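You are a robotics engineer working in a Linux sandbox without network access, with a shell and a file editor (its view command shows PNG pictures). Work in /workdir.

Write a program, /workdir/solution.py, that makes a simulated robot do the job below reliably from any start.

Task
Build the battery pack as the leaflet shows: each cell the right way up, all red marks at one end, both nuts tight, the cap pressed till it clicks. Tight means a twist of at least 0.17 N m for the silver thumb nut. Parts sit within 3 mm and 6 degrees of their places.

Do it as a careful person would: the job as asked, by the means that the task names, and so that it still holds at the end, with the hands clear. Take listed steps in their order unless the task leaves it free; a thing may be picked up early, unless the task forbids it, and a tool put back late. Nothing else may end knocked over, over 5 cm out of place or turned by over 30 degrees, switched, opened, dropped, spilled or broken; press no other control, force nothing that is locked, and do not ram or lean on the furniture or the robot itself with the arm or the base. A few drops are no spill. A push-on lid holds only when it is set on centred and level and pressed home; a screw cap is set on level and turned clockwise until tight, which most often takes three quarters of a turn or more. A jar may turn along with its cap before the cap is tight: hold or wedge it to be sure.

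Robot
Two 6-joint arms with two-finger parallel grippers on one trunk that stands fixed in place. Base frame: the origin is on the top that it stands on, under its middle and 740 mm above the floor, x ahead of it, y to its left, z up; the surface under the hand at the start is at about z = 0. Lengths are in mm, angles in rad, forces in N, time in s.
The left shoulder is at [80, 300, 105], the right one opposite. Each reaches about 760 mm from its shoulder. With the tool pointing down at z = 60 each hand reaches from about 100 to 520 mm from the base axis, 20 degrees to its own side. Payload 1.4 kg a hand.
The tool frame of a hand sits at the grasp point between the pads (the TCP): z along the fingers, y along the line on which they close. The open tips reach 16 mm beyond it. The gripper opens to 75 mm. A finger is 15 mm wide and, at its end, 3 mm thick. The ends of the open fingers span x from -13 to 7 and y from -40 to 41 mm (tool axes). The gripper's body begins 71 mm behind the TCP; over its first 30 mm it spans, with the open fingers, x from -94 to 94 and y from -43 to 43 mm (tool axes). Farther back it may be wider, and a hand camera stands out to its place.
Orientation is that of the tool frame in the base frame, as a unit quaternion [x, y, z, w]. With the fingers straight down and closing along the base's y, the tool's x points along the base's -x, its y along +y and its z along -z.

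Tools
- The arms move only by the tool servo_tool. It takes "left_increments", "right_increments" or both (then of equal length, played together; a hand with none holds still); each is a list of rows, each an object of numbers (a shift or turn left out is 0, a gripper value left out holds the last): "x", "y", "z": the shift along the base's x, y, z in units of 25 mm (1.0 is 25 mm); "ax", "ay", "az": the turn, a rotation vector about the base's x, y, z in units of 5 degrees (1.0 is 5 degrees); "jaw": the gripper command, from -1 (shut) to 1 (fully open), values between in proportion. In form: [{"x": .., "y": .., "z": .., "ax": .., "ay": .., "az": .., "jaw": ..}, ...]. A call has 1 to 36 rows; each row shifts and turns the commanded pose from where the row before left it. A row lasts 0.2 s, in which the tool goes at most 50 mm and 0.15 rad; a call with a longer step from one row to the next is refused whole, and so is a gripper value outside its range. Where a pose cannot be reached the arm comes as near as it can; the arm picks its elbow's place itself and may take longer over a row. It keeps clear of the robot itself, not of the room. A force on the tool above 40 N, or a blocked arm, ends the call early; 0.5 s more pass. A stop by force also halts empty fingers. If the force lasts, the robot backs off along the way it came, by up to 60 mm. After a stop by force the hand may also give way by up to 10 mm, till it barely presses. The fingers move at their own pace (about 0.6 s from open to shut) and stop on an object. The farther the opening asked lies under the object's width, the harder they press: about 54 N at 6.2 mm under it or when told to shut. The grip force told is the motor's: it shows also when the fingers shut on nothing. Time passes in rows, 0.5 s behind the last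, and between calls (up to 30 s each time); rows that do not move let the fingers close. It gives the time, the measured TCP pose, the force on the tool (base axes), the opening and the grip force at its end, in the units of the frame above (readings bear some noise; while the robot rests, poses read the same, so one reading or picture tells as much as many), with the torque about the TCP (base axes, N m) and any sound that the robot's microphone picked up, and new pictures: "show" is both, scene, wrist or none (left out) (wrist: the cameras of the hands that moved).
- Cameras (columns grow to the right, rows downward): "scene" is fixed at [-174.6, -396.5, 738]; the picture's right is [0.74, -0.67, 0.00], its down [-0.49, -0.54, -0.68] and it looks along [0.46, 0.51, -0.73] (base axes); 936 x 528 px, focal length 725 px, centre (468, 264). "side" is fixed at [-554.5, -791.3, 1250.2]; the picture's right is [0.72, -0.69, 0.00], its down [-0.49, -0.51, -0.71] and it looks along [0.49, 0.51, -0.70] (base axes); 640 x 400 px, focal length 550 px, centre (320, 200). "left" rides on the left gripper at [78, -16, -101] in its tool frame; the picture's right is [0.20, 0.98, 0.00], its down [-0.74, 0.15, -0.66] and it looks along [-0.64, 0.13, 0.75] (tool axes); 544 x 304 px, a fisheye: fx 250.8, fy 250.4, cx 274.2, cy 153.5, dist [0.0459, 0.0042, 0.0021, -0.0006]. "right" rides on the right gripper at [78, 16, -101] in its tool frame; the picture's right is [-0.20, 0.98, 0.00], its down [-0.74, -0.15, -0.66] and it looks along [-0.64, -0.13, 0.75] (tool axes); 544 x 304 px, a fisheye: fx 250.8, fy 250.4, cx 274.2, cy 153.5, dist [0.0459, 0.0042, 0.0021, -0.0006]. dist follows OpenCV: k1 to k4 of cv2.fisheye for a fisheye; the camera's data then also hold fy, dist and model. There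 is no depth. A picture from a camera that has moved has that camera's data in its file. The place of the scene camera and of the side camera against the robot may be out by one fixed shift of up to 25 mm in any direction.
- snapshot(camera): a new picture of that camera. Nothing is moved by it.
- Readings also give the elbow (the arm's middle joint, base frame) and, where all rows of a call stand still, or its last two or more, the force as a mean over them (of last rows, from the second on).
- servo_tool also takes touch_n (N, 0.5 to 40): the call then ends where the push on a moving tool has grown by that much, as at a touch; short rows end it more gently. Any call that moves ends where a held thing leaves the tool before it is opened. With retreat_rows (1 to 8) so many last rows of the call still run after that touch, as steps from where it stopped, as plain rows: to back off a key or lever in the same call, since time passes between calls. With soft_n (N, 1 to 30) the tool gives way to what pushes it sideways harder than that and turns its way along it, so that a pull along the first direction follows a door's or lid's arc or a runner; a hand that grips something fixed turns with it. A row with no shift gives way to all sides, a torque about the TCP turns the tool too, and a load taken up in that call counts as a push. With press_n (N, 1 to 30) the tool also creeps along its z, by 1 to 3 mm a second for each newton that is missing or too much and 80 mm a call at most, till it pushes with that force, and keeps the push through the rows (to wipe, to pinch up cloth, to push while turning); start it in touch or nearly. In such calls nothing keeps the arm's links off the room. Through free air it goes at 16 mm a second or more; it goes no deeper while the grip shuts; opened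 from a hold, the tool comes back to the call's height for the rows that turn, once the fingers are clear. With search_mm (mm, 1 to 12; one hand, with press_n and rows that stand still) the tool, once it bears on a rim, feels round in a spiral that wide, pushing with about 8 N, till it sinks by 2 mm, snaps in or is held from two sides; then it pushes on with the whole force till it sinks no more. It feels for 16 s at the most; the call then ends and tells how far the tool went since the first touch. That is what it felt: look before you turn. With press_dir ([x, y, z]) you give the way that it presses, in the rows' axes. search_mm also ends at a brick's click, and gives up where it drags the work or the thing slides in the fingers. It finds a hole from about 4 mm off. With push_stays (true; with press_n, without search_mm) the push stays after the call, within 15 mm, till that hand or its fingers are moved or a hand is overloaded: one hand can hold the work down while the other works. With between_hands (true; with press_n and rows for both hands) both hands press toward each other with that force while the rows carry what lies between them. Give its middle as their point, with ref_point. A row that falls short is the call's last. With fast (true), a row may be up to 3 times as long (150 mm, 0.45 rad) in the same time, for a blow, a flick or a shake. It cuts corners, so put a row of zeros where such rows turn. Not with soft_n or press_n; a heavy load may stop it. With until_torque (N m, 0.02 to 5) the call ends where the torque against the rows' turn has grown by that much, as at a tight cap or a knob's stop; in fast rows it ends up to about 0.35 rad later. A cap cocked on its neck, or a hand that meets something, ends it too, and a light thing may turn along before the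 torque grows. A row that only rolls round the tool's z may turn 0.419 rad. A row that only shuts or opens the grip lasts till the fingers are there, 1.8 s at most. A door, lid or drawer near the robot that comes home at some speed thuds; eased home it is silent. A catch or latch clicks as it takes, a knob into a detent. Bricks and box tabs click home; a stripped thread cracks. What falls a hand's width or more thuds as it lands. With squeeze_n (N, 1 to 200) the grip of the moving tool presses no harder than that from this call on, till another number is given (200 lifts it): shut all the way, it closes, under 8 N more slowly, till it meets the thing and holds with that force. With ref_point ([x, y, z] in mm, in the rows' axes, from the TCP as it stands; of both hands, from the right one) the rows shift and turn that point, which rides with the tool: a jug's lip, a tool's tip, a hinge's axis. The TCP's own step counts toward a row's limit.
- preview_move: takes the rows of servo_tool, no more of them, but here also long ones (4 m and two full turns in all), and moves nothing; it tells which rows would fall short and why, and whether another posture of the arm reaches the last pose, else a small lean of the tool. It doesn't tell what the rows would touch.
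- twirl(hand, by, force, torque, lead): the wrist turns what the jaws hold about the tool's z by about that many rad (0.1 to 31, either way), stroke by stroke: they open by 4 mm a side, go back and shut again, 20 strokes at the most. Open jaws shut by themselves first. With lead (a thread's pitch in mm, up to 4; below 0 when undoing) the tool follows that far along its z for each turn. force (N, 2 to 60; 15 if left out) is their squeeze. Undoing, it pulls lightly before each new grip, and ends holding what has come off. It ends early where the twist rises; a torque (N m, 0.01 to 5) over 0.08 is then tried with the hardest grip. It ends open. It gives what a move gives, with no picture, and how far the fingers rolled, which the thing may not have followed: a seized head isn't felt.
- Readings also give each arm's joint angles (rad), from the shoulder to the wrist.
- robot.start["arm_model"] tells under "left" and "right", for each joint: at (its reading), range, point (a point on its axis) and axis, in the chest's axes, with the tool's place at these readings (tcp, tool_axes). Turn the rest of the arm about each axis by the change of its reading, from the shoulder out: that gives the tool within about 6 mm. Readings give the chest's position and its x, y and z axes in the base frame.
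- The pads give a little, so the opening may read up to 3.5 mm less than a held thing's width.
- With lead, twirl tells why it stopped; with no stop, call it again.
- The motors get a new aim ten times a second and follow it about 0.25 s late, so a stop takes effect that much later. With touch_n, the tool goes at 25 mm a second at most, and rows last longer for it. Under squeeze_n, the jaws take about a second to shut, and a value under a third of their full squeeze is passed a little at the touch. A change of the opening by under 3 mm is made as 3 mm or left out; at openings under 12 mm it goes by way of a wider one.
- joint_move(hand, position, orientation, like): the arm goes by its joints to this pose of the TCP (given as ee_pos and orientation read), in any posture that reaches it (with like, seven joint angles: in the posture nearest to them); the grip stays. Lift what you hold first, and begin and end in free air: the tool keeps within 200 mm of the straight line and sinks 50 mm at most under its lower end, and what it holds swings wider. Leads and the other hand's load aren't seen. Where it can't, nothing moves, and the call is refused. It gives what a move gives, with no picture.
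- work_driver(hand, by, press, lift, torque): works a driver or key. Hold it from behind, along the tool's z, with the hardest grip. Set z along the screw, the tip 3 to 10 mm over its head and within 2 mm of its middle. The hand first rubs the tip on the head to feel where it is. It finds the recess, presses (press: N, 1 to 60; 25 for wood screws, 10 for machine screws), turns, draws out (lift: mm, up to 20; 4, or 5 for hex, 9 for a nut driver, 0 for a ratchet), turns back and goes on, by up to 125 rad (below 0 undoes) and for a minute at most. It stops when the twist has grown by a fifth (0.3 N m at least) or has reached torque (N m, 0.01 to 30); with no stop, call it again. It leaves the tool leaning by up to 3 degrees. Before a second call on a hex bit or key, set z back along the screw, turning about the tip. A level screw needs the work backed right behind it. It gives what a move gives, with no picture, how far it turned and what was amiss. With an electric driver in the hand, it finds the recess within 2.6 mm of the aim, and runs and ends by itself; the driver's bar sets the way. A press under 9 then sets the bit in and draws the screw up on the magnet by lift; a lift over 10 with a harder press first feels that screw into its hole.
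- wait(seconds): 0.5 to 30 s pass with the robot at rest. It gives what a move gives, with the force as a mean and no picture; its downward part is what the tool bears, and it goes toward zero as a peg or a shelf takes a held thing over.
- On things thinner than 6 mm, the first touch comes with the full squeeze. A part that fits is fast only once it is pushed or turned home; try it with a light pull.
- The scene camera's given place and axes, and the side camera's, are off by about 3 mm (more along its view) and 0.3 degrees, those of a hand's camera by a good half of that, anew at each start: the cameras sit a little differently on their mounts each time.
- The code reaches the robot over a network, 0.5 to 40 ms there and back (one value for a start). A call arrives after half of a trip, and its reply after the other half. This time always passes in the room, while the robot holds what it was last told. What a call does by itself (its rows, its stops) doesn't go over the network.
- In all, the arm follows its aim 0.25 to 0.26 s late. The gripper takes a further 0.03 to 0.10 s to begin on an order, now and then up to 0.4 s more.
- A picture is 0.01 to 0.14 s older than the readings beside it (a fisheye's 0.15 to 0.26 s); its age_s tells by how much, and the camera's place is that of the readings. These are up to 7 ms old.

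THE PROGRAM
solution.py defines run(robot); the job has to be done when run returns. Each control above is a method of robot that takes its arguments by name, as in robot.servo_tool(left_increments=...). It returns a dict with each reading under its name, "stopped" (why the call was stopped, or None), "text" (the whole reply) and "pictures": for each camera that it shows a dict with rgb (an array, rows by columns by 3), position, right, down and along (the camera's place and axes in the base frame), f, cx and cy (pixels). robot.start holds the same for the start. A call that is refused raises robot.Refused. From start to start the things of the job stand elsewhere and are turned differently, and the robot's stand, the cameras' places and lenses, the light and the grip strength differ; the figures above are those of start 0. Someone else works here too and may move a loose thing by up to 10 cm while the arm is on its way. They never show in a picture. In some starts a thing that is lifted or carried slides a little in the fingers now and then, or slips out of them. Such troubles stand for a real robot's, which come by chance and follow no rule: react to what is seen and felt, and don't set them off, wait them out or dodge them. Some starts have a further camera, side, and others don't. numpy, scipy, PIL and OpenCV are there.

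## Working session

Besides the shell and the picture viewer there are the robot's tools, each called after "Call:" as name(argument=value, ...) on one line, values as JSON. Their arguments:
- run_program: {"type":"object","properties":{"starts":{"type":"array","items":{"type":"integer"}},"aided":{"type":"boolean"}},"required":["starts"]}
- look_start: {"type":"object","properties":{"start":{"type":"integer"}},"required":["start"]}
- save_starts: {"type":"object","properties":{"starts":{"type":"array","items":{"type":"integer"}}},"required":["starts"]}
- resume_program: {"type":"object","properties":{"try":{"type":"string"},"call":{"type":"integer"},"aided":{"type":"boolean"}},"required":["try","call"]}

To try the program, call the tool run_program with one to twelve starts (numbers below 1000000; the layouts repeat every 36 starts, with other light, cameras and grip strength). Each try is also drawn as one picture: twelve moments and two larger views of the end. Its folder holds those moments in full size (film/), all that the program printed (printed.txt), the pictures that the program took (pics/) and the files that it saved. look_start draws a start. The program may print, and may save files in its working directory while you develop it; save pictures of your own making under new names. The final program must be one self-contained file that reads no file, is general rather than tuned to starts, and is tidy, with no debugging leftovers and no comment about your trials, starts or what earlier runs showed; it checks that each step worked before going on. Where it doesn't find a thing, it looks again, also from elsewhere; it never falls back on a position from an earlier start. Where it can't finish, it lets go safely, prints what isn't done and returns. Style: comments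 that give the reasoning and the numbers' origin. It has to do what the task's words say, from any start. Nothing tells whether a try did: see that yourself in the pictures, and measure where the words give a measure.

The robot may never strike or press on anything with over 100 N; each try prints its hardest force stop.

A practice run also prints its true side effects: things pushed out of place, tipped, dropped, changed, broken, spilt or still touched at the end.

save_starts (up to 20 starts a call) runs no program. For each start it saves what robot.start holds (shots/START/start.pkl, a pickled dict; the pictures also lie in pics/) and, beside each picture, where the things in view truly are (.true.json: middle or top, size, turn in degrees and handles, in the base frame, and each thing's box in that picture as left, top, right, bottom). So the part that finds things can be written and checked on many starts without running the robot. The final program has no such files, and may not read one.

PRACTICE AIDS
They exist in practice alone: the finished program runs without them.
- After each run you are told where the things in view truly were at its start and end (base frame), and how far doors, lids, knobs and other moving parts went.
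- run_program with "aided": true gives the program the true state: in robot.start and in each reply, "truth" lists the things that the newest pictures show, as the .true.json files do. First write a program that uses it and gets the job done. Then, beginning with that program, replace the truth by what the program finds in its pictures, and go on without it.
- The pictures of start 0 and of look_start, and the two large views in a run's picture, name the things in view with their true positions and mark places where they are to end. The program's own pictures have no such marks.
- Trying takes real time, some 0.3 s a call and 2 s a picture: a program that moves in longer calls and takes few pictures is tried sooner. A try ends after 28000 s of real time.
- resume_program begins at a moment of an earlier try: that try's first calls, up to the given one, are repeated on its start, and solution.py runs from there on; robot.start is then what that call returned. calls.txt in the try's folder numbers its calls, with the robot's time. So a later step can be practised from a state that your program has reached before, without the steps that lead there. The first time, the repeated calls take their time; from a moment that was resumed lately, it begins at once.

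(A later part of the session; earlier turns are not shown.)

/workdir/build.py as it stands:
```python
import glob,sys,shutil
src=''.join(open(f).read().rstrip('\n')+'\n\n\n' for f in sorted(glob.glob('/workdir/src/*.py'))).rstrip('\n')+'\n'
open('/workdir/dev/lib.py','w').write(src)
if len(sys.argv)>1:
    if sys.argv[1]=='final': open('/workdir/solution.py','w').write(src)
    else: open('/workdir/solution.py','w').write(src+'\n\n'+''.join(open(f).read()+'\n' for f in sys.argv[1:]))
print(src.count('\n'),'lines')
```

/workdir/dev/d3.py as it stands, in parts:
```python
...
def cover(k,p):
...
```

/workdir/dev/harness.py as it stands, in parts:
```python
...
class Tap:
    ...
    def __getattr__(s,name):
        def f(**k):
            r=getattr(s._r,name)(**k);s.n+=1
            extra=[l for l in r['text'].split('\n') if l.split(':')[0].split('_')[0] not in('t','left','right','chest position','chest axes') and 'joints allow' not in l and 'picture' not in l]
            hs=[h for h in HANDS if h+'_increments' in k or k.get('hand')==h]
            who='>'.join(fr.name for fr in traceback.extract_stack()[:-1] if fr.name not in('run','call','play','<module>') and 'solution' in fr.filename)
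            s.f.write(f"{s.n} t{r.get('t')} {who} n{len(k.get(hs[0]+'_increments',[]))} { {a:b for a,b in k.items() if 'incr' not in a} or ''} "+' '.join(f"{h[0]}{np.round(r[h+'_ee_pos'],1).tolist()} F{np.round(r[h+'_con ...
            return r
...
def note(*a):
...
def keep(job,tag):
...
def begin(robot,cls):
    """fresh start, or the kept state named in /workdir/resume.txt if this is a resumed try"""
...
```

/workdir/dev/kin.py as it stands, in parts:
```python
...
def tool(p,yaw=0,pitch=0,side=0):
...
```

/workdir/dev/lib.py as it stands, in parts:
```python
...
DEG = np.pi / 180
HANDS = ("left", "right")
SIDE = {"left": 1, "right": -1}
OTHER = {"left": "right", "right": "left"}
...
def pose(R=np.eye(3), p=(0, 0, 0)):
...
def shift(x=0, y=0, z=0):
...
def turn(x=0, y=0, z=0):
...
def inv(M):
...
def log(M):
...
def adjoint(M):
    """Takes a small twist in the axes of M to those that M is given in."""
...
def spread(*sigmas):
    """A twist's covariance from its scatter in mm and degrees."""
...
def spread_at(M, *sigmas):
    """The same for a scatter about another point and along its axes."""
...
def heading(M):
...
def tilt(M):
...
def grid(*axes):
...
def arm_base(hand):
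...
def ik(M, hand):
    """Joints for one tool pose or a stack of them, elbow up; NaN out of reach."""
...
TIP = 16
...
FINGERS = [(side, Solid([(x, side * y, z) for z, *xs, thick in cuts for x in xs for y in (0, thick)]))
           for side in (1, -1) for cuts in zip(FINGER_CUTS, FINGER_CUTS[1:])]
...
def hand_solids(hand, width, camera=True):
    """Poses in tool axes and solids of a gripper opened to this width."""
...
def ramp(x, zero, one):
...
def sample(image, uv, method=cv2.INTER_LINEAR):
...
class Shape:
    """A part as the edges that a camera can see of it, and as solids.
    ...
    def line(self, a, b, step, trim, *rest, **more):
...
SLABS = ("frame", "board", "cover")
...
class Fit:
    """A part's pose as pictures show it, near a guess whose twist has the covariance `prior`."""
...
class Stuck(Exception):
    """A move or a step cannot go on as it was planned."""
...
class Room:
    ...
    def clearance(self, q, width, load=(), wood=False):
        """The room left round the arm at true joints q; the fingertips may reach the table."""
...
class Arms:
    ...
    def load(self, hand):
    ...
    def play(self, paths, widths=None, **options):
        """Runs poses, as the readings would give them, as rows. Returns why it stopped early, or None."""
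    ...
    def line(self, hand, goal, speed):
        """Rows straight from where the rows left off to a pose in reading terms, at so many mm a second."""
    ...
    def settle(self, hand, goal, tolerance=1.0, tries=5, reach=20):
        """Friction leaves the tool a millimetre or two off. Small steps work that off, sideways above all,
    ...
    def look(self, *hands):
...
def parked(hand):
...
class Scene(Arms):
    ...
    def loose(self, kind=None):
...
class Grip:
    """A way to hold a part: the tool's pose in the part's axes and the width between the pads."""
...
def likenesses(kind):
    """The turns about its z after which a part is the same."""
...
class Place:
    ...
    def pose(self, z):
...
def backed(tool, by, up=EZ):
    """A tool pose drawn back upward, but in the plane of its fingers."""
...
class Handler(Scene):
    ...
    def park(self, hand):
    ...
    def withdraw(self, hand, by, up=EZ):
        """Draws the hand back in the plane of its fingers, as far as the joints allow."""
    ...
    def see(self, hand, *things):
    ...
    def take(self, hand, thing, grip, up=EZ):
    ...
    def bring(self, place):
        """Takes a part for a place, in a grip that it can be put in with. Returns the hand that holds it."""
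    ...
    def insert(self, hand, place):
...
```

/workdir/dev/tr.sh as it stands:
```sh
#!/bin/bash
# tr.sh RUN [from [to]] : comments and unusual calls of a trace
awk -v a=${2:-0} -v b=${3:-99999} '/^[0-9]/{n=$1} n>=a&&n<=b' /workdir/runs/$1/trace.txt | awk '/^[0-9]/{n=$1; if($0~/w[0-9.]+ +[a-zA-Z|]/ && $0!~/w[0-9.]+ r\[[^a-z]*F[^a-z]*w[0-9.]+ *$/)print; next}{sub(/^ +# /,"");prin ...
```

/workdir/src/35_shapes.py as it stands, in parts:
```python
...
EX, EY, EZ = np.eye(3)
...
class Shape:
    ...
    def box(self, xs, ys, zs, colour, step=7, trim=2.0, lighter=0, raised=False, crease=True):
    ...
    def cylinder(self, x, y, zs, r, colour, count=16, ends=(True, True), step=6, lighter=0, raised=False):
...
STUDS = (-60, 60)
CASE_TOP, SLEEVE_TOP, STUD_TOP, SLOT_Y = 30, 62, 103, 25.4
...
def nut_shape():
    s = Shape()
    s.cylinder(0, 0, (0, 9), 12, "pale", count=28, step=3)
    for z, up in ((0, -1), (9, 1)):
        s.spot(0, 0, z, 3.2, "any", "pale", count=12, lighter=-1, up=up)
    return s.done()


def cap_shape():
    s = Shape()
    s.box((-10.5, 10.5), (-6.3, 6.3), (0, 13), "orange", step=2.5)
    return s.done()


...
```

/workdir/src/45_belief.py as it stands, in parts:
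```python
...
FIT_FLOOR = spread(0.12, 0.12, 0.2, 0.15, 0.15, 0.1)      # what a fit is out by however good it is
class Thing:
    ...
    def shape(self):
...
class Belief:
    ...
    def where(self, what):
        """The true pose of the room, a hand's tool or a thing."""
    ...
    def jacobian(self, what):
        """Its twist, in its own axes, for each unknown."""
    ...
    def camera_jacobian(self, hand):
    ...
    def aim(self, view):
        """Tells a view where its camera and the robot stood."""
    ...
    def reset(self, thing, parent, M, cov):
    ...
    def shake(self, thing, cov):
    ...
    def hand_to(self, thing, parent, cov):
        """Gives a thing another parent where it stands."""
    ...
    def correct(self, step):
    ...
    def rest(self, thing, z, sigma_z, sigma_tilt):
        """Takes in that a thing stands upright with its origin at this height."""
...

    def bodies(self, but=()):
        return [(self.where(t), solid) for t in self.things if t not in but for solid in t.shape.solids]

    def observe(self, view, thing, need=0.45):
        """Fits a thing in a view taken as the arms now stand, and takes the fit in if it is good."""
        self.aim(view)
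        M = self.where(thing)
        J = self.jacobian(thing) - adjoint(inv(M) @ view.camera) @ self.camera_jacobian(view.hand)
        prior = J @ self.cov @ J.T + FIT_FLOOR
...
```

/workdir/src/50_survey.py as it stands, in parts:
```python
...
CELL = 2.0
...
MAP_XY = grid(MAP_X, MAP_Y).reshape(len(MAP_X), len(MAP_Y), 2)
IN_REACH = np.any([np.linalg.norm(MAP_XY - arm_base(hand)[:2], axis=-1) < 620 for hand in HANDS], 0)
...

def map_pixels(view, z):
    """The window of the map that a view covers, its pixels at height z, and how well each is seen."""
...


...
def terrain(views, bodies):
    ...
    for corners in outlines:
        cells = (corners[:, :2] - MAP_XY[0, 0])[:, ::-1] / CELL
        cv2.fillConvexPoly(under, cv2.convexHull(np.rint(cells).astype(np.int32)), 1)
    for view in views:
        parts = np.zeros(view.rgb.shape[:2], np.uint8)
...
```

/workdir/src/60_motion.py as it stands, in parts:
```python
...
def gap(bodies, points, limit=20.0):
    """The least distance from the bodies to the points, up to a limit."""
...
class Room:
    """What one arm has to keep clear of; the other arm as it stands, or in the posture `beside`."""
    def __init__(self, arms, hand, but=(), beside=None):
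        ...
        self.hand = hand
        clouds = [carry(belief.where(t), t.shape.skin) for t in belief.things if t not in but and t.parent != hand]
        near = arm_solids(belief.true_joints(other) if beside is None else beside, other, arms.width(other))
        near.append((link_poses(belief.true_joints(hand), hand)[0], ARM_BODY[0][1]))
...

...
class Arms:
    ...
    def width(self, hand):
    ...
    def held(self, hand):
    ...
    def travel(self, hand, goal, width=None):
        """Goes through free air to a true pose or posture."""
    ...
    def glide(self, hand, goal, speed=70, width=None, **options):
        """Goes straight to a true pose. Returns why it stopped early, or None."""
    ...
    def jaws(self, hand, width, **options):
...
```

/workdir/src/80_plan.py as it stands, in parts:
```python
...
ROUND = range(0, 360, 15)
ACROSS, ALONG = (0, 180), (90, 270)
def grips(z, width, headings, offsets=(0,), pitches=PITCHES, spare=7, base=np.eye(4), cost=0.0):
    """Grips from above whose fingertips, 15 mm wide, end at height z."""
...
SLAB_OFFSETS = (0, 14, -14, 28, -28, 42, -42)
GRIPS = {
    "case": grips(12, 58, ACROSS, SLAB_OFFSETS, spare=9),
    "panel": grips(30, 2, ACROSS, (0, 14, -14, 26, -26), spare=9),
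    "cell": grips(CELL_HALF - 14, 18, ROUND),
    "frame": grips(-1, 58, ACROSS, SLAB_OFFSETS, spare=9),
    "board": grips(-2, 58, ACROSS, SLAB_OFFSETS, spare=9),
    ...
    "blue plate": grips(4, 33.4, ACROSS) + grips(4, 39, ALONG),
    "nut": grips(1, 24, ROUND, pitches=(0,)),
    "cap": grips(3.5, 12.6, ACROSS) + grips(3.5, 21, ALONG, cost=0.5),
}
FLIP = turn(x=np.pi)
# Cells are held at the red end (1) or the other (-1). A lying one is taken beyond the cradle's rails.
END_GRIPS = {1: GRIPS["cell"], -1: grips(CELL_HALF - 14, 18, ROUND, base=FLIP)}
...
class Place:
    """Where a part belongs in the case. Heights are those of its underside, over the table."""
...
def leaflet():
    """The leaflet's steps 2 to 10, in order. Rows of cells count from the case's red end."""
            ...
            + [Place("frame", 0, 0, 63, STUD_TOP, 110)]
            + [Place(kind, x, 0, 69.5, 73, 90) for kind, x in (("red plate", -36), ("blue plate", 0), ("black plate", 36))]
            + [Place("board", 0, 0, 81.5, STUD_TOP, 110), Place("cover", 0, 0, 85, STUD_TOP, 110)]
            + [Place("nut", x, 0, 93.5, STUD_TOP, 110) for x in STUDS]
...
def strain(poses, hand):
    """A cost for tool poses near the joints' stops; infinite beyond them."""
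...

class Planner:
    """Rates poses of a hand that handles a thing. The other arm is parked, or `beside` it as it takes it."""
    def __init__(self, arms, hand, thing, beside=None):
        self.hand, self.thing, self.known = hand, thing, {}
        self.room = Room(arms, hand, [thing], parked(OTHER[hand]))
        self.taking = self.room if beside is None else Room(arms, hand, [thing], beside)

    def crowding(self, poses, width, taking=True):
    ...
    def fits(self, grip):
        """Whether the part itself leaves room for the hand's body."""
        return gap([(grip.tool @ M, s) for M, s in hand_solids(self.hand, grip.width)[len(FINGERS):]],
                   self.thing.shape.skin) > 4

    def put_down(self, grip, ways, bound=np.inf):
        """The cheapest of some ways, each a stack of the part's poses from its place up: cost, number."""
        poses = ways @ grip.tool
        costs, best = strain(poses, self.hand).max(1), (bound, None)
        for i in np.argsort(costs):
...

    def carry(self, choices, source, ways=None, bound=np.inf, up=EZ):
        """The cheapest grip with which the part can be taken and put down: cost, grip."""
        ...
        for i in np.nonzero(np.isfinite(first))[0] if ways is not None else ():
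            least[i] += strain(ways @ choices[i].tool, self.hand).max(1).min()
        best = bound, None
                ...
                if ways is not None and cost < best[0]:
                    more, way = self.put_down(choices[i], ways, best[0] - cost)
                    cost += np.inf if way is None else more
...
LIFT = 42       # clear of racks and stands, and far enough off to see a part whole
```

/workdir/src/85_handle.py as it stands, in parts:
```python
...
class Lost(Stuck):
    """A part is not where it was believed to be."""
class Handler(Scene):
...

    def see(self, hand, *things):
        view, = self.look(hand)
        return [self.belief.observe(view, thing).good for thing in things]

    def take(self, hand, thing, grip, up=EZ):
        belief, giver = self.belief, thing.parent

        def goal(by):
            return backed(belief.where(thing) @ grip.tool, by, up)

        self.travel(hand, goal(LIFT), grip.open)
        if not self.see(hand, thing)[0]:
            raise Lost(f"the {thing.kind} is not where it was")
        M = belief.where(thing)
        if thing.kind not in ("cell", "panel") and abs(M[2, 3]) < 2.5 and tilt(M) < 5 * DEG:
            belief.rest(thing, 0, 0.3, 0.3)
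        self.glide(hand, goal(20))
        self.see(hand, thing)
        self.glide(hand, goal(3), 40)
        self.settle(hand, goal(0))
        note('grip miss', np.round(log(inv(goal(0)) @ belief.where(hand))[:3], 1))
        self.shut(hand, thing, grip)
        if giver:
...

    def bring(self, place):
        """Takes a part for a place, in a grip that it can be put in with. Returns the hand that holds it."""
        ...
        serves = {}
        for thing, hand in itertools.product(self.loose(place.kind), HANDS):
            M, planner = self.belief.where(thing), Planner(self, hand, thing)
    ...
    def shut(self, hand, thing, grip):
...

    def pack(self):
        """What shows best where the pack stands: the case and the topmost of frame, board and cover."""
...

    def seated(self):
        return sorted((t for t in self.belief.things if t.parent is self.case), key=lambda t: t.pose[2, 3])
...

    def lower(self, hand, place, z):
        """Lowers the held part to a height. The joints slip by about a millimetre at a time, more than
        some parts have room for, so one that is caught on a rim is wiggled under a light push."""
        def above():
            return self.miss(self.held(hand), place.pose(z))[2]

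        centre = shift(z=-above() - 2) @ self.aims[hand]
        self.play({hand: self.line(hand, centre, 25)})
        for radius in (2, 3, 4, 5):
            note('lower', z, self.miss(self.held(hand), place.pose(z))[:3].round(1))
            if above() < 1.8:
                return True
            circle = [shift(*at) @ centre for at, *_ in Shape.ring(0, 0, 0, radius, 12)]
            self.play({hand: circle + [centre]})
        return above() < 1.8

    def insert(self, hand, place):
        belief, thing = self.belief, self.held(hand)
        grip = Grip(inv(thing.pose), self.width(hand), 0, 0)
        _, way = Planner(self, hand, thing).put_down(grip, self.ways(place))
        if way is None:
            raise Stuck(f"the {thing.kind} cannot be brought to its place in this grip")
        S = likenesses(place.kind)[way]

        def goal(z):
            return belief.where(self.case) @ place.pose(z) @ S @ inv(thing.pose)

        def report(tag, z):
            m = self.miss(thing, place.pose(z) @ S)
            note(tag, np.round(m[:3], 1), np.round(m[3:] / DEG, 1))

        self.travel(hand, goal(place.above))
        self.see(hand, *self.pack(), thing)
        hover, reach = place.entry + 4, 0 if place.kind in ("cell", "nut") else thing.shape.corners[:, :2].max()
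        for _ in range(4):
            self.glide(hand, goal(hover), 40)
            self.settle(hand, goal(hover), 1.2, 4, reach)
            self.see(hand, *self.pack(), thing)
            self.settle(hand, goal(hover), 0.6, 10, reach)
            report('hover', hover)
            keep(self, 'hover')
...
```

```bash
cd /workdir; python3 - <<'E'
def sub(p,*pairs):
    s=open(p).read()
    for a,b in pairs:
        assert a in s,(p,a)
        s=s.replace(a,b)
    open(p,'w').write(s)
open('dev/sub.py','w').write('''def sub(p,*pairs):
    p='/workdir/src/'+p if not p.startswith('/') else p
    s=open(p).read()
    for a,b in pairs:
        assert s.count(a)==1,(p,s.count(a),a)
        s=s.replace(a,b)
    open(p,'w').write(s)
def cut(p,a,b,new):
    p='/workdir/src/'+p;s=open(p).read();i=s.index(a);j=s.index(b,i) if b else len(s)
    open(p,'w').write(s[:i]+new+s[j:])
''')
sub('src/35_shapes.py',('''    s.cylinder(0, 0, (0, 9), 12, "pale", count=28, step=3)
    for z, up in ((0, -1), (9, 1)):''','''    s.cylinder(0, 0, (2, 12), 12.3, "pale", count=28, step=3)
    for z, up in ((0, -1), (12, 1)):'''),('s.box((-10.5, 10.5), (-6.3, 6.3), (0, 13), "orange"','s.box((-10.7, 10.7), (-6.5, 6.5), (0, 13.7), "orange"'))
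sub('src/45_belief.py',('''    def bodies(self''','''    def family(self, parent):
        """The things that move with a hand or a thing, that thing included."""
        return [t for t in self.things if parent in (t, t.parent, getattr(t.parent, "parent", t))]

    def bodies(self'''))
sub('src/60_motion.py',('''        clouds = [carry(belief.where(t), t.shape.skin) for t in belief.things if t not in but and t.parent != hand]
''','''        clouds = [carry(belief.where(t), t.shape.skin) for t in belief.things if t not in (*but, *belief.family(hand))]
'''))
sub('src/80_plan.py',
('''        self.room = Room(arms, hand, [thing], parked(OTHER[hand]))
        self.taking = self.room if beside is None else Room(arms, hand, [thing], beside)
''','''        family = arms.belief.family(thing)
        self.skin = np.concatenate([carry(np.eye(4) if t is thing else t.pose, t.shape.skin) for t in family])
        self.room = Room(arms, hand, family, parked(OTHER[hand]))
        self.taking = self.room if beside is None else Room(arms, hand, family, beside)
'''),
('''        return gap([(grip.tool @ M, s) for M, s in hand_solids(self.hand, grip.width)[len(FINGERS):]],
                   self.thing.shape.skin) > 4''','''        return gap([(grip.tool @ M, s) for M, s in hand_solids(self.hand, grip.width)[len(FINGERS):]], self.skin) > 4'''),
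('''    def put_down(self, grip, ways, bound=np.inf):''','''    def put_down(self, grip, ways, bound=np.inf, prices=0):'''),
('''strain(poses, self.hand).max(1), (bound, None)''','''strain(poses, self.hand).max(1) + prices, (bound, None)'''),
('''ways=None, bound=np.inf, up=EZ):''','''ways=None, bound=np.inf, up=EZ, prices=0):'''),
('''least[i] += strain(ways @ choices[i].tool, self.hand).max(1).min()''','''least[i] += (strain(ways @ choices[i].tool, self.hand).max(1) + prices).min()'''),
('''self.put_down(choices[i], ways, best[0] - cost)''','''self.put_down(choices[i], ways, best[0] - cost, prices)'''),
('''"case": grips(12, 58, ACROSS, SLAB_OFFSETS, spare=9),''','''"case": grips(19, 58, ACROSS, (0, 14, -14, 28, -28), spare=9),'''),
('''"nut": grips(1, 24, ROUND, pitches=(0,)),''','''"nut": grips(3, 24.6, ROUND, pitches=(0,)),'''),
('''grips(3.5, 12.6, ACROSS) + grips(3.5, 21, ALONG''','''grips(4, 13, ACROSS) + grips(4, 21.4, ALONG'''),
('''Place(kind, x, 0, 69.5, 73, 90)''','''Place(kind, x, 0, 69.3, 73, 90)'''),
('''Place("board", 0, 0, 81.5, STUD_TOP, 110), Place("cover", 0, 0, 85,''','''Place("board", 0, 0, 81.2, STUD_TOP, 110), Place("cover", 0, 0, 84.5,'''),
('''FLIP = turn(x=np.pi)
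''','''# The pack is held by one end, the hand leaning far out, clear of the hand that turns the other end's nut.
HOLDS = {end: [grip for z in (10, 16) for grip in grips(z, 58, (90 + 90 * end,), (60 * end,), (42,), 9)]
         + grips(16, 58, (90 - 90 * end,), (60 * end,), (-44,), 9) for end in (1, -1)}
FLIP = turn(x=np.pi)
'''),
('''class Planner:''','''def site_cost(poses):
    """A hand can roll all round while pointing down only 140 to 370 mm from its base. So the pack is best
    built between the arms, with one end toward each."""
    centre, axis = poses[..., :2, 3], poses[..., :2, 0] * np.sign(poses[..., 1:2, 0])
    cost = 6 * ramp(np.abs(poses[..., 0, 0]), 0.3, 0.9)
    for hand in HANDS:
        to = centre - arm_base(hand)[:2]
        stud = np.linalg.norm(to + SIDE[hand] * STUDS[1] * axis, axis=-1)
        cost += 6 * (ramp(stud, 335, 400) + ramp(stud, 210, 140) + 2 * ramp(np.linalg.norm(to, axis=-1), 385, 520))
    return cost


class Planner:'''))
E
cat > src/87_table.py <<'E'
# ------------------------------------------------------ moving things about

class Mover(Handler):
    """Sets things down elsewhere on the table."""

    def spots(self, thing, xs, ys, headings):
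        """Poses on the bare table that leave room round a thing, and a price for having little."""
        free = (self.bare & IN_REACH).astype(np.uint8)
        for other in self.belief.things:
            if other not in self.belief.family(thing):
                fill(free, carry(self.belief.where(other), other.shape.corners), 0)
        room = cv2.distanceTransform(free, cv2.DIST_L2, 5) * CELL
        poses = np.array([shift(x, y) @ turn(z=a * DEG) for x, y, a in grid(xs, ys, headings)])
        low, high = thing.shape.corners.min(0), thing.shape.corners.max(0)
        plan = grid(np.linspace(low[0], high[0], 11), np.linspace(low[1], high[1], 5), (0,), (1,))
        cells = ((poses @ plan.T)[:, :2].transpose(0, 2, 1) - MAP_XY[0, 0]) / CELL
        margins = sample(room, cells[..., ::-1]).min(1)
        return poses[margins > 9], 3 * ramp(margins[margins > 9], 45, 9) ** 2

    def relocate(self, thing, poses, prices, bound=np.inf):
        """Carries a thing to the best of some poses on the table, if that costs less than a bound."""
        cheapest = np.argsort(prices)[:150]
        ways, prices = shift(z=1) @ poses[cheapest, None] @ np.array([shift(z=z) for z in (0, 15, LIFT)]), prices[cheapest]
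        best = (bound,)
        for hand in HANDS if len(ways) else ():
            planner = Planner(self, hand, thing)
            cost, grip = planner.carry(GRIPS[thing.kind], self.belief.where(thing), ways, best[0], prices=prices)
            best = (cost, hand, planner, grip) if grip else best
        if best[0] == bound:
            return False
        _, hand, planner, grip = best
        note('relocate', thing.kind, hand, round(best[0], 2), 'pitch', round(np.arccos(-grip.tool[2, 2]) / DEG), grip.tool[:3, 3].round())
        self.park(OTHER[hand])
        self.take(hand, thing, grip)
        self.set_down(hand, poses[cheapest[planner.put_down(grip, ways, prices=prices)[1]]])
        return True

    def set_down(self, hand, M):
        belief, thing = self.belief, self.held(hand)
        note('set down', M[:3, 3], round(heading(M) / DEG))
        self.travel(hand, shift(z=LIFT) @ M @ inv(thing.pose))
        self.see(hand, thing)
        self.glide(hand, shift(z=6) @ M @ inv(thing.pose), 50)
        self.glide(hand, shift(z=-1.5) @ M @ inv(thing.pose), 20)
        note('height', belief.where(thing)[2, 3].round(1))
        self.jaws(hand, self.width(hand) + 12)
        belief.hand_to(thing, None, spread(0.7, 0.7, 2, 2, 2, 1))
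        belief.rest(thing, 0, 0.2, 0.1)
        self.withdraw(hand, LIFT)
        self.see(hand, thing)

    def site_case(self):
        """Moves the case to a place that suits the arms better, if there is one free."""
        now = site_cost(self.belief.where(self.case))
        if now > 1:
            poses, prices = self.spots(self.case, range(130, 400, 12), range(-96, 97, 12), range(0, 360, 15))
            self.relocate(self.case, poses, prices + site_cost(poses), now + 1)
E
./py - <<'E'
from sub import *
sub('50_survey.py',('''def map_pixels(''','''def fill(image, points, value):
    """Paints the ground under some points into a map."""
    cells = (points[:, :2] - MAP_XY[0, 0])[:, ::-1] / CELL
    cv2.fillConvexPoly(image, cv2.convexHull(np.rint(cells).astype(np.int32)), value)


def map_pixels('''),('''        cells = (corners[:, :2] - MAP_XY[0, 0])[:, ::-1] / CELL
        cv2.fillConvexPoly(under, cv2.convexHull(np.rint(cells).astype(np.int32)), 1)
''','''        fill(under, corners, 1)
'''))
E
cat > dev/x4.py <<'E'
def run(robot):
    job,res=begin(robot,Mover);job.__class__=Mover
    job.bare=job.ground==0
    for t in job.loose('nut'): job.belief.shake(t,spread(1,1,2,1,1,1))
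    t=time.time();job.site_case();print('site',time.time()-t);keep(job,'sited')
    place=leaflet()[15];job.insert(job.bring(place),place);keep(job,'done')
E
ls runs/023_start1/keep | tail -5; echo /workdir/runs/023_start1/keep/0527_done.pkl > resume.txt; python3 build.py dev/harness.py dev/x4.py
```

```text
0522_hover.pkl
0527_done.pkl
0537_held.pkl
0544_hover.pkl
0549_done.pkl
1863 lines
```

Call:
resume_program(try="023_start1", call=527)

```text
start 1: the program crashed; ended at 950 s after 76 calls; force stops 0; side effects: bp lid is still touched; picture: runs/025_start1/film.png
truly, at the start (base frame, mm): cell case middle [349.0, 21.0, 51.0], turned -170.0 degrees; teal cell middle [226.0, 343.0, 33.0], turned -61.0 degrees; teal cell middle [335.0, 249.0, 39.0], turned -79.0 degrees; teal cell middle [244.0, 260.0, 15.0], turned -97.0 degrees; teal cell middle [239.0, 216.0, 15.0], turned -97.0 degrees; teal cell middle [344.0, 205.0, 39.0], turned -79.0 degrees; teal cell middle [353.0, 161.0, 39.0], turned -79.0 degrees; teal cell middle [232.0, 169.0, 15.0], turned -97.0 degrees; teal cell middle [227.0, 126.0, 15.0], turned -97.0 degrees; yellow side panel middle [434.0, 235.0, 31.0], turned -102.0 degrees; yellow side panel middle [473.0, 227.0, 31.0], turned -102.0 degrees; white cell frame middle [221.0, -210.0, 16.0], turned -47.0 degrees; red contact plate middle [346.0, -87.0, 6.0], turned 131.0 degrees; blue bridge plate middle [124.0, 6.0, 6.0], turned -178.0 degrees; black contact plate middle [480.0, -4.0, 6.0], turned 71.0 degrees; green balance board middle [350.0, -221.0, 18.0], turned -77.0 degrees
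truly, at the end (base frame, mm): cell case middle [256.0, 10.0, 51.0], turned 75.0 degrees; yellow side panel middle [231.0, 18.0, 37.0], turned 75.0 degrees; white cell frame middle [256.0, 10.0, 68.0], turned -105.0 degrees; red contact plate middle [246.0, -25.0, 75.0], turned -105.0 degrees; blue bridge plate middle [256.0, 10.0, 75.0], turned -105.0 degrees; black contact plate middle [265.0, 44.0, 75.0], turned -105.0 degrees; green balance board middle [256.0, 10.0, 84.0], turned 75.0 degrees; grey pack cover middle [261.0, 4.0, 112.0], turned 75.0 degrees; silver thumb nut middle [206.0, 22.0, 6.0], turned -121.0 degrees; silver thumb nut middle [210.0, -96.0, 6.0], turned -79.0 degrees; orange socket cap middle [146.0, -51.0, 7.0], turned -97.0 degrees; cell rest middle [235.0, 193.0, 6.0], turned -97.0 degrees; cell stand middle [339.0, 227.0, 9.0], turned -79.0 degrees; lid rest middle [350.0, -221.0, 8.0], turned -77.0 degrees; panel stand middle [452.0, 231.0, 9.0], turned -102.0 degrees; leaflet middle [624.0, -10.0, 133.0], turned -90.0 degrees
site 55.43412947654724
Traceback (most recent call last):
  File "solution.py", line 1920, in run
    place=leaflet()[15];job.insert(job.bring(place),place);keep(job,'done')
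                        ~~~~~~~~~~^^^^^^^^^^^^^^^^^^^^^^^^
  File "solution.py", line 1798, in insert
    raise Stuck(f"the {thing.kind} does not go in")
<run_path>.Stuck: the cover does not go in
```

```bash
cd /workdir; dev/tr.sh 025_start1 | head -40 | cut -c1-130; ./py dev/sf.py 025_start1 k=1.3 w=330 h=250 c=3 0 1 2 3 4 
```

```text
 relocate case left 3.84 pitch 16 [20. -0. 36.]
531 fit0 l case q0.47 n46 ok d[0.6,-0.1,-1.2] [-0.1,-0.1,0.0] sd[1.1,1.2,1.0]
533 fit1 l case q0.51 n49 ok d[-0.2,0.2,0.8] [0.1,-0.0,-0.1] sd[0.9,0.9,0.8]
537 grip miss [ 0.6 -0.4  1. ]
538 width 57.4 of 58
540 fit2 l case q0.45 n62 BAD d[0.2,0.0,-0.1] [0.1,-0.4,-0.1] sd[1.0,0.7,1.0]
540 set down [250.   0.   0.] 75
542 fit3 l case q0.55 n62 ok d[-0.0,-0.0,0.0] [-0.3,-0.3,-0.3] sd[1.0,0.7,1.0]
544 height 0.3
547 fit4 l case q0.27 n53 BAD d[-0.1,1.9,-0.0] [-0.1,-0.2,-1.4] sd[1.2,1.3,1.0]
547 plan cover right 1.72 0 pitch 8 [10.  0. 18.]
551 fit5 r cover q0.82 n87 ok d[-0.3,0.3,-0.1] [0.1,-0.1,-0.0] sd[1.2,1.2,1.1]
553 fit6 r cover q0.88 n91 ok d[-0.4,0.5,-0.1] [0.1,-0.2,-0.1] sd[0.6,0.8,0.7]
555 grip miss [-0.5  0.2 -0.3]
556 width 57.1 of 58
558 fit7 r cover q0.86 n87 ok d[-0.1,0.0,-0.1] [-0.2,-0.3,-0.1] sd[0.7,0.4,0.9]
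560 fit8 r case q0.00 n0 BAD d[0.0,0.0,0.0] [0.0,0.0,0.0] sd[1.8,1.7,0.9]
560 fit9 r board q0.00 n0 BAD d[0.0,0.0,0.0] [0.0,0.0,0.0] sd[1.6,1.7,1.1]
560 fit10 r cover q0.85 n87 ok d[-0.0,-0.0,-0.0] [-0.2,-0.0,0.0] sd[0.3,0.2,0.4]
562 fit11 r case q0.00 n0 BAD d[0.0,0.0,0.0] [0.0,0.0,0.0] sd[1.8,1.7,0.9]
562 fit12 r board q0.00 n0 BAD d[0.0,0.0,0.0] [0.0,0.0,0.0] sd[1.6,1.7,1.1]
562 fit13 r cover q0.84 n86 ok d[-0.0,0.0,0.0] [-0.1,-0.0,-0.0] sd[0.2,0.2,0.3]
562 hover [ 0.  -0.1 -1. ] [-0.3  0.2  0.3]
563 lower 98 [ 0.6 -0.5  4.7]
564 lower 98 [-0.1 -1.   4.5]
565 lower 98 [ 0.1 -0.6  4.2]
566 lower 98 [ 0.6 -0.8  4.5]
570 fit14 r case q0.00 n0 BAD d[0.0,0.0,0.0] [0.0,0.0,0.0] sd[1.8,1.7,0.9]
570 fit15 r board q0.00 n0 BAD d[0.0,0.0,0.0] [0.0,0.0,0.0] sd[1.6,1.7,1.1]
570 fit16 r cover q0.77 n86 ok d[-0.0,0.0,0.1] [-0.0,0.2,0.0] sd[0.2,0.2,0.3]
580 hover [ 0.4 -0.2  0.6] [-0.2 -0.   0. ]
581 lower 98 [ 0.3 -0.4  4.6]
582 lower 98 [ 0.4 -0.4  4.3]
583 lower 98 [ 1.4 -0.4  4. ]
584 lower 98 [ 1.4 -0.3  4.2]
587 fit17 r case q0.00 n0 BAD d[0.0,0.0,0.0] [0.0,0.0,0.0] sd[1.8,1.7,0.9]
587 fit18 r board q0.00 n0 BAD d[0.0,0.0,0.0] [0.0,0.0,0.0] sd[1.6,1.7,1.1]
587 fit19 r cover q0.75 n87 ok d[0.0,-0.0,0.1] [-0.0,0.2,0.0] sd[0.2,0.1,0.3]
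587 hover [ 0.4 -0.1 -0.1] [ 0.2 -0.2  0. ]
588 lower 98 [ 1.7 -0.1  4.4]
```

View /workdir/v/a.png

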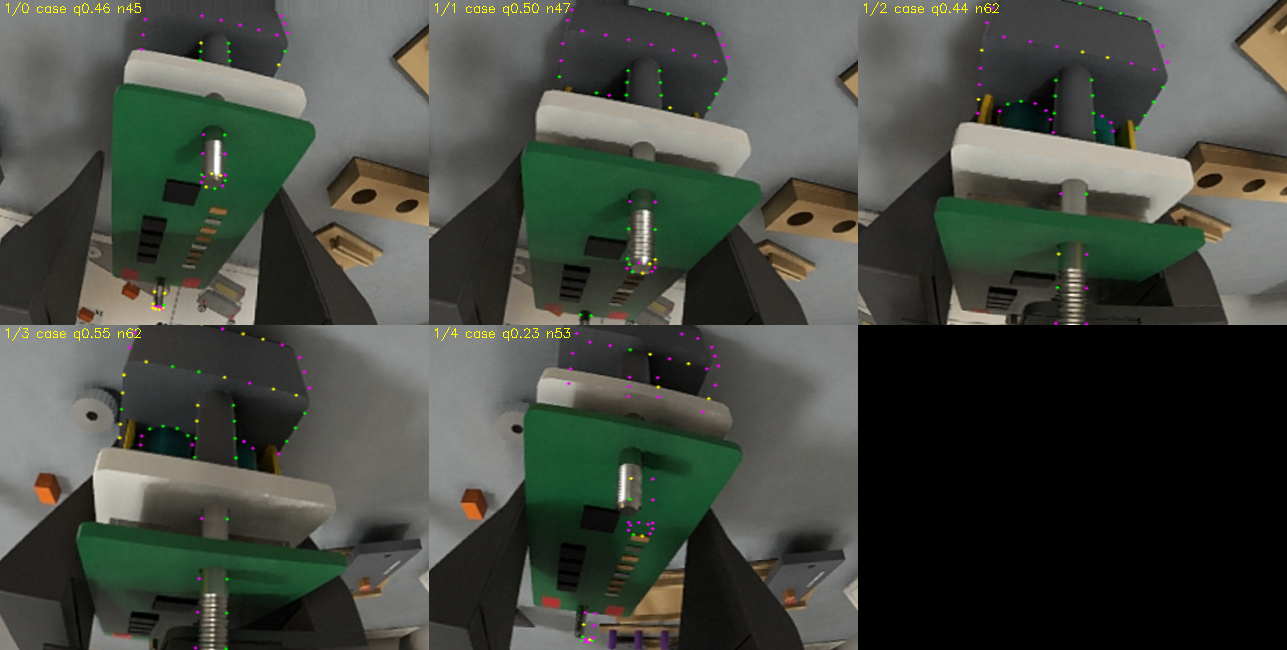

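```bash
cd /workdir; ./py - <<'E'
from sub import *
cut('45_belief.py','    def observe(self',None,'''    def observe(self, view, thing, need=0.45, mover=None, slacks=()):
        """Fits a thing in a view taken as the arms now stand, and takes the fit in if it is good. It, or the
        `mover` that it rides on, may have shifted unseen by one of the slacks; such a fit must be much better."""
        self.aim(view)
        M, slot, blockers = self.where(thing), (mover or thing).slot, self.bodies(but=[thing])
        J = self.jacobian(thing) - adjoint(inv(M) @ view.camera) @ self.camera_jacobian(view.hand)
        merit, fit, cov = -1, None, None
        for k, slack in enumerate([0, *slacks]):
            if merit + 0.1 * k < 0.85:
                wider = self.cov.copy()
                wider[slot, slot] += slack
                other = Fit([view], thing.shape, M, J @ wider @ J.T + FIT_FLOOR, blockers)
                if other.quality - 0.1 * k > merit:
                    merit, fit, cov = other.quality - 0.1 * k, other, wider
        fit.good = (fit.quality + merit) / 2 >= need and fit.count >= 14
        if fit.good:
            prior = J @ cov @ J.T + FIT_FLOOR
            gain = cov @ J.T @ np.linalg.inv(prior)
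            cov = cov - gain @ (prior - np.linalg.inv(np.linalg.inv(prior) + fit.information)) @ gain.T
            self.cov = (cov + cov.T) / 2
            self.correct(gain @ log(inv(M) @ fit.pose))
        return fit
''')
cut('85_handle.py','    def see(self','    def take(self','''    def see(self, hand, *things):
        """Takes a picture and finds these things in it. Says of each whether it showed."""
        view, = self.look(hand)
        return [self.find(view, thing) for thing in things]

    def find(self, view, thing):
        belief = self.belief
        if thing.parent in HANDS:       # it may have slid or swung between the pads
            pads = inv(thing.pose) @ shift(z=TIP - 4)
            slacks = [spread_at(pads, k, 0.3, k, 1, 2.5 * k, 1) for k in (3, 8)]
        else:                           # it may have been pushed along the table
            level = pose(belief.where(thing)[:3, :3].T)
            slacks = [spread_at(level, k, k, 1, 1, 1, k) for k in (4, 13)] if thing.parent is None else ()
        # The case shows where the pack stands, and so does the topmost of frame, board and cover.
        top = [t for t in self.seated() if t.kind in SLABS and t.place][-1:] if thing is self.case else []
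        shown = [belief.observe(view, t, mover=thing, slacks=slacks).good for t in top]
        return belief.observe(view, thing, slacks=() if any(shown) else slacks).good or any(shown)

''')
cut('85_handle.py','    def pack(self','    def seated(self','')
cut('85_handle.py','    def lower(self',None,'''    def lower(self, hand, place, z):
        """Lowers the held part to a height, with a light push. False if it is caught above it."""
        def above():
            return self.miss(self.held(hand), place.pose(z))[2]

        self.play({hand: self.line(hand, shift(z=-above() - 2) @ self.aims[hand], 25)})
        note('lower', z, self.miss(self.held(hand), place.pose(z))[:3].round(1))
        return above() < 1.8

    def approach(self, hand, place):
        """Brings the held part over its place, after a look at the pack. Returns the tool's pose as a
        function of the part's height, and how the part is turned."""
        belief, thing = self.belief, self.held(hand)
        _, way = Planner(self, hand, thing).put_down(Grip(inv(thing.pose), self.width(hand), 0, 0), self.ways(place))
        if way is None:
            raise Stuck(f"the {thing.kind} cannot be brought to its place in this grip")
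        turned = likenesses(place.kind)[way]

        def goal(z):
            return belief.where(self.case) @ place.pose(z) @ turned @ inv(thing.pose)

        # A frame, board or cover in the hand hides the pack, so that is looked at from beside it.
        sides = [shift(z=abs(y) / 7) @ goal(max(place.above, 110) if y else place.above) @ shift(y=y * SIDE[hand])
                 for y in (0, 65, -65)[place.kind in SLABS:]]
        for M in sides:
            if strain(M, hand) < np.inf and Room(self, hand).clearance(ik(M, hand), self.width(hand), self.load(hand)) > -1:
                self.travel(hand, M)
                if self.see(hand, self.case, thing)[0]:
                    break
        else:
            raise Lost("the case is not where it was")
        if np.linalg.norm((goal(place.above) - belief.where(hand))[:3, 3]) > 12:
            self.travel(hand, goal(place.above))
        return goal, turned

    def enter(self, hand, place, goal, depths):
        """The joints slip by about a millimetre at a time, more than some parts have room for. One that is
        caught on a rim is lifted and tried a little to one side, then another."""
        thing, hover = self.held(hand), place.entry + 4
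        reach = 0 if place.kind in ("cell", "nut") else thing.shape.corners[:, :2].max()
        for ring in ((0, 1), (1.2, 5), (0, 1), (2.2, 9), (3.2, 12)):
            for k, (aside, *_) in enumerate(Shape.ring(0, 0, 0, *ring)):
                self.glide(hand, shift(*aside) @ goal(hover), 40)
                if k == 0:
                    self.settle(hand, shift(*aside) @ goal(hover), 1.2, 4, reach)
                    self.see(hand, self.case, thing)
                self.settle(hand, shift(*aside) @ goal(hover), 0.7, 4 if ring[0] else 10, reach)
                note('hover', self.miss(thing, place.pose(hover))[:3].round(1))
                keep(self, 'hover')
                if all(self.lower(hand, place, z) for z in depths):
                    return
        raise Stuck(f"the {thing.kind} does not go in")

    def release(self, hand, place, turned):
        """Lets go, and looks whether the part sits in its place."""
        belief, thing, seat = self.belief, self.held(hand), place.pose(place.seat) @ turned
        self.jaws(hand, self.width(hand) + 9)
        belief.reset(thing, self.case, seat, spread(1, 1, 2, 4, 4, 2))
        self.withdraw(hand, 30)
        shown = self.see(hand, self.case, thing)[1]
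        miss = self.miss(thing, seat)
        note('seated', shown, miss[:3].round(1), (miss[3:] / DEG).round(1))
        belief.reset(thing, self.case, seat, spread(0.25, 0.25, 0.5, 0.3, 0.3, 0.2))
        thing.place = place

    def insert(self, hand, place):
        goal, turned = self.approach(hand, place)
        self.enter(hand, place, goal, sorted({max(place.entry - 5, place.release), place.release}, reverse=True))
        self.release(hand, place, turned)
''')
sub('87_table.py',("belief.hand_to(thing, None, spread(0.7, 0.7, 2, 2, 2, 1))","belief.hand_to(thing, None, spread(2.5, 2.5, 3, 3, 3, 2))"))
E
cat > dev/x4.py <<'E'
def run(robot):
    job,res=begin(robot,Mover);job.__class__=Mover
    job.bare=job.ground==0
    for t in job.seated(): t.place=True
    for t in job.loose('nut'): job.belief.shake(t,spread(1,1,2,1,1,1))
    t=time.time();job.site_case();print('site',time.time()-t);keep(job,'sited')
    place=leaflet()[15];job.insert(job.bring(place),place);keep(job,'done')
E
python3 build.py dev/harness.py dev/x4.py
```

```text
1899 lines
```

Call:
resume_program(try="023_start1", call=527)

```text
start 1: the program ran to its end; ended at 891 s after 46 calls; force stops 0; side effects: none; picture: runs/026_start1/film.png
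truly, at the start (base frame, mm): cell case middle [349.0, 21.0, 51.0], turned -170.0 degrees; teal cell middle [226.0, 343.0, 33.0], turned -61.0 degrees; teal cell middle [335.0, 249.0, 39.0], turned -79.0 degrees; teal cell middle [244.0, 260.0, 15.0], turned -97.0 degrees; teal cell middle [239.0, 216.0, 15.0], turned -97.0 degrees; teal cell middle [344.0, 205.0, 39.0], turned -79.0 degrees; teal cell middle [353.0, 161.0, 39.0], turned -79.0 degrees; teal cell middle [232.0, 169.0, 15.0], turned -97.0 degrees; teal cell middle [227.0, 126.0, 15.0], turned -97.0 degrees; yellow side panel middle [434.0, 235.0, 31.0], turned -102.0 degrees; yellow side panel middle [473.0, 227.0, 31.0], turned -102.0 degrees; white cell frame middle [221.0, -210.0, 16.0], turned -47.0 degrees; red contact plate middle [346.0, -87.0, 6.0], turned 131.0 degrees; blue bridge plate middle [124.0, 6.0, 6.0], turned -178.0 degrees; black contact plate middle [480.0, -4.0, 6.0], turned 71.0 degrees; green balance board middle [350.0, -221.0, 18.0], turned -77.0 degrees
truly, at the end (base frame, mm): cell case middle [256.0, 10.0, 51.0], turned 75.0 degrees; yellow side panel middle [231.0, 18.0, 37.0], turned 75.0 degrees; white cell frame middle [256.0, 10.0, 68.0], turned -105.0 degrees; green balance board middle [256.0, 10.0, 84.0], turned 75.0 degrees; grey pack cover middle [256.0, 10.0, 93.0], turned 75.0 degrees; silver thumb nut middle [206.0, 22.0, 6.0], turned -121.0 degrees; silver thumb nut middle [210.0, -96.0, 6.0], turned -79.0 degrees; orange socket cap middle [146.0, -51.0, 7.0], turned -97.0 degrees; cell rest middle [235.0, 193.0, 6.0], turned -97.0 degrees; cell stand middle [339.0, 227.0, 9.0], turned -79.0 degrees; lid rest middle [350.0, -221.0, 8.0], turned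 -77.0 degrees; panel stand middle [452.0, 231.0, 9.0], turned -102.0 degrees; leaflet middle [624.0, -10.0, 133.0], turned -90.0 degrees; green antenna rod middle [90.0, 577.0, 19.0], turned -90.0 degrees; white dipole block middle [230.0, 635.0, 10.0], turned 0.0 degrees; red antenna rod middle [90.0, 613.0, 19.0], turned -90.0 degrees
site 55.067808628082275
```

```bash
cd /workdir; dev/tr.sh 026_start1 | cut -c1-130 | sed -n '8,45p'; grep -E "^54[2-8]" runs/026_start1/trace.txt | cut -c1-140
```

```text
541 fit4 l board q0.60 n43 ok d[-1.3,-0.4,-0.3] [0.4,-0.8,0.2] sd[1.7,1.3,1.1]
541 fit5 l case q0.48 n64 ok d[0.6,-0.0,-0.1] [0.0,-0.3,-0.0] sd[0.9,0.4,0.6]
541 set down [250.   0.   0.] 75
543 fit6 l board q0.53 n44 ok d[-0.1,-0.0,-0.0] [0.0,0.0,0.0] sd[0.3,0.3,0.4]
543 fit7 l case q0.51 n64 ok d[-0.0,-0.0,0.0] [-0.1,-0.0,0.0] sd[0.3,0.3,0.4]
545 height -0.3
548 fit8 l board q0.48 n168 ok d[3.0,4.3,-0.3] [0.1,-0.1,0.1] sd[2.7,2.7,1.0]
548 fit9 l case q0.41 n49 BAD d[0.1,0.1,-0.2] [-0.0,0.0,0.1] sd[0.5,0.4,0.4]
548 plan cover right 1.74 0 pitch 8 [10.  0. 18.]
552 fit10 r cover q0.84 n86 ok d[-0.4,0.6,-0.0] [0.1,-0.1,-0.1] sd[1.2,1.2,1.1]
554 fit11 r cover q0.85 n89 ok d[-0.5,0.4,-0.4] [0.1,-0.1,-0.1] sd[0.6,0.8,0.7]
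558 grip miss [0.1 0.4 0.7]
559 width 57.1 of 58
561 fit12 r cover q0.83 n86 ok d[-0.8,-0.0,1.2] [-0.2,-0.4,0.0] sd[0.8,0.4,0.9]
563 fit13 r board q0.90 n77 ok d[1.6,0.2,0.7] [0.1,-0.2,0.1] sd[1.4,1.4,1.0]
563 fit14 r case q0.91 n11 BAD d[-0.0,0.1,-0.2] [-0.0,0.0,0.0] sd[0.5,0.5,0.6]
563 fit15 r cover q0.87 n86 ok d[-0.1,-0.0,0.2] [-0.2,-0.0,0.0] sd[0.3,0.2,0.4]
568 fit16 r board q0.00 n0 BAD d[0.0,0.0,0.0] [0.0,0.0,0.0] sd[1.0,1.0,0.9]
568 fit17 r case q0.00 n0 BAD d[0.0,0.0,0.0] [0.0,0.0,0.0] sd[1.3,1.1,0.9]
568 fit18 r cover q0.87 n86 ok d[-0.1,0.0,0.1] [-0.1,0.0,-0.0] sd[0.2,0.2,0.3]
568 hover [ 0.1 -0.3 -0.1]
569 lower 98 [ 1.3  1.  -1.9]
570 lower 84.5 [ 1.3  0.4 -0.3]
573 fit19 r board q0.00 n0 BAD d[0.0,0.0,0.0] [0.0,0.0,0.0] sd[1.1,1.1,1.0]
573 fit20 r case q0.72 n12 BAD d[-0.3,0.3,-0.2] [0.0,0.1,0.0] sd[1.4,1.2,0.9]
573 fit21 r cover q0.74 n85 ok d[1.3,0.4,-0.4] [0.6,-0.1,-0.1] sd[1.5,1.5,2.2]
573 seated True [ 0.6  0.2 -0.4] [ 0.6  0.  -0.1]
542 t843.2 site_case>relocate>set_down>travel n25  l[254.7, 19.7, 65.6] F[0, 1, -5] w57.4  
543 t843.9 site_case>relocate>set_down>see>look n1 {'show': 'wrist'} l[254.9, 20.0, 65.6] F[0, 0, -6] w57.4  
544 t845.4 site_case>relocate>set_down>glide n4  l[255.1, 20.2, 39.3] F[2, -1, 0] w57.4  
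545 t846.3 site_case>relocate>set_down>glide n2  l[255.2, 20.1, 38.2] F[1, -1, 6] w57.4  
546 t847.4 site_case>relocate>set_down>jaws n2  l[258.2, 15.1, 36.8] F[-1, 0, 2] w69.5  
547 t848.7 site_case>relocate>set_down>withdraw>glide n4  l[259.3, 16.9, 76.1] F[-1, -1, -3] w69.5  
548 t849.5 site_case>relocate>set_down>see>look n1 {'show': 'wrist'} l[258.9, 16.9, 75.8] F[0, -1, -2] w69.5  
```

```bash
cd /workdir; ./py - <<'E'
from sub import *
cut('85_handle.py','    def take(self','        self.shut(hand','''    def close_in(self, hand, thing, grip, up=EZ):
        """Brings the open fingers round a thing, looking at it on the way."""
        def goal(by):
            return backed(self.belief.where(thing) @ grip.tool, by, up)

        self.travel(hand, goal(LIFT), grip.open)
        if not self.see(hand, thing)[0]:
            raise Lost(f"the {thing.kind} is not where it was")
        M = self.belief.where(thing)
        if thing.kind not in ("cell", "panel") and abs(M[2, 3]) < 2.5 and tilt(M) < 5 * DEG:
            self.belief.rest(thing, 0, 0.3, 0.3)
        self.glide(hand, goal(20))
        self.see(hand, thing)
        self.glide(hand, goal(3), 40)
        self.settle(hand, goal(0))
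        note('grip miss', np.round(log(inv(goal(0)) @ self.belief.where(hand))[:3], 1))

    def take(self, hand, thing, grip, up=EZ):
        belief, giver = self.belief, thing.parent
        self.close_in(hand, thing, grip, up)
''')
sub('85_handle.py',("def bring(self, place):","def bring(self, place, hands=HANDS):"),("self.loose(place.kind), HANDS)","self.loose(place.kind), hands)"))
sub('87_table.py',("self.glide(hand, shift(z=6) @ M","self.glide(hand, shift(z=12) @ M"))
E
cat > dev/x4.py <<'E'
def extra(job): return [l for l in job.reply['text'].split('\n') if not l.startswith(('left','right','chest','t:'))]
def run(robot):
    job,res=begin(robot,Mover);b=job.belief
    place=leaflet()[16];stud=carry(b.where(job.case),(place.x,0,0));hand=min(HANDS,key=lambda h:np.linalg.norm(stud[:2]-arm_base(h)[:2]));other=OTHER[hand]
    job.bring(place,[hand]);job.park(hand)
    c,grip=Planner(job,other,job.case).carry(HOLDS[-int(np.sign(place.x))],b.where(job.case));print('hold',c,grip.tool[:3,3])
    job.close_in(other,job.case,grip);print(job.jaws(other,0));b.shake(job.case,spread(1.5,1.5,.2,.2,.2,1.5))
    keep(job,'holding')
    goal,turned=job.approach(hand,place);nut=job.held(hand)
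    job.glide(hand,goal(107),40);job.settle(hand,goal(107),1.2,4,0);job.see(hand,job.case,nut);job.settle(hand,goal(107),.6,10,0);keep(job,'hover')
    def rep(tag): print(tag,job.miss(nut,place.pose(0))[:3],job.reply[hand+'_contact_force'],job.reply[hand+'_moment'],job.reply['stopped'],extra(job))
    rep('hover')
    for i in range(7): job.play({hand:[shift(z=-2)@job.aims[hand]]});rep('down')
    job.look(hand,other)
E
ls runs/026_start1/keep|tail -1; echo /workdir/runs/026_start1/keep/0573_done.pkl > resume.txt; python3 build.py dev/harness.py dev/x4.py
```

```text
0573_done.pkl
1902 lines
```

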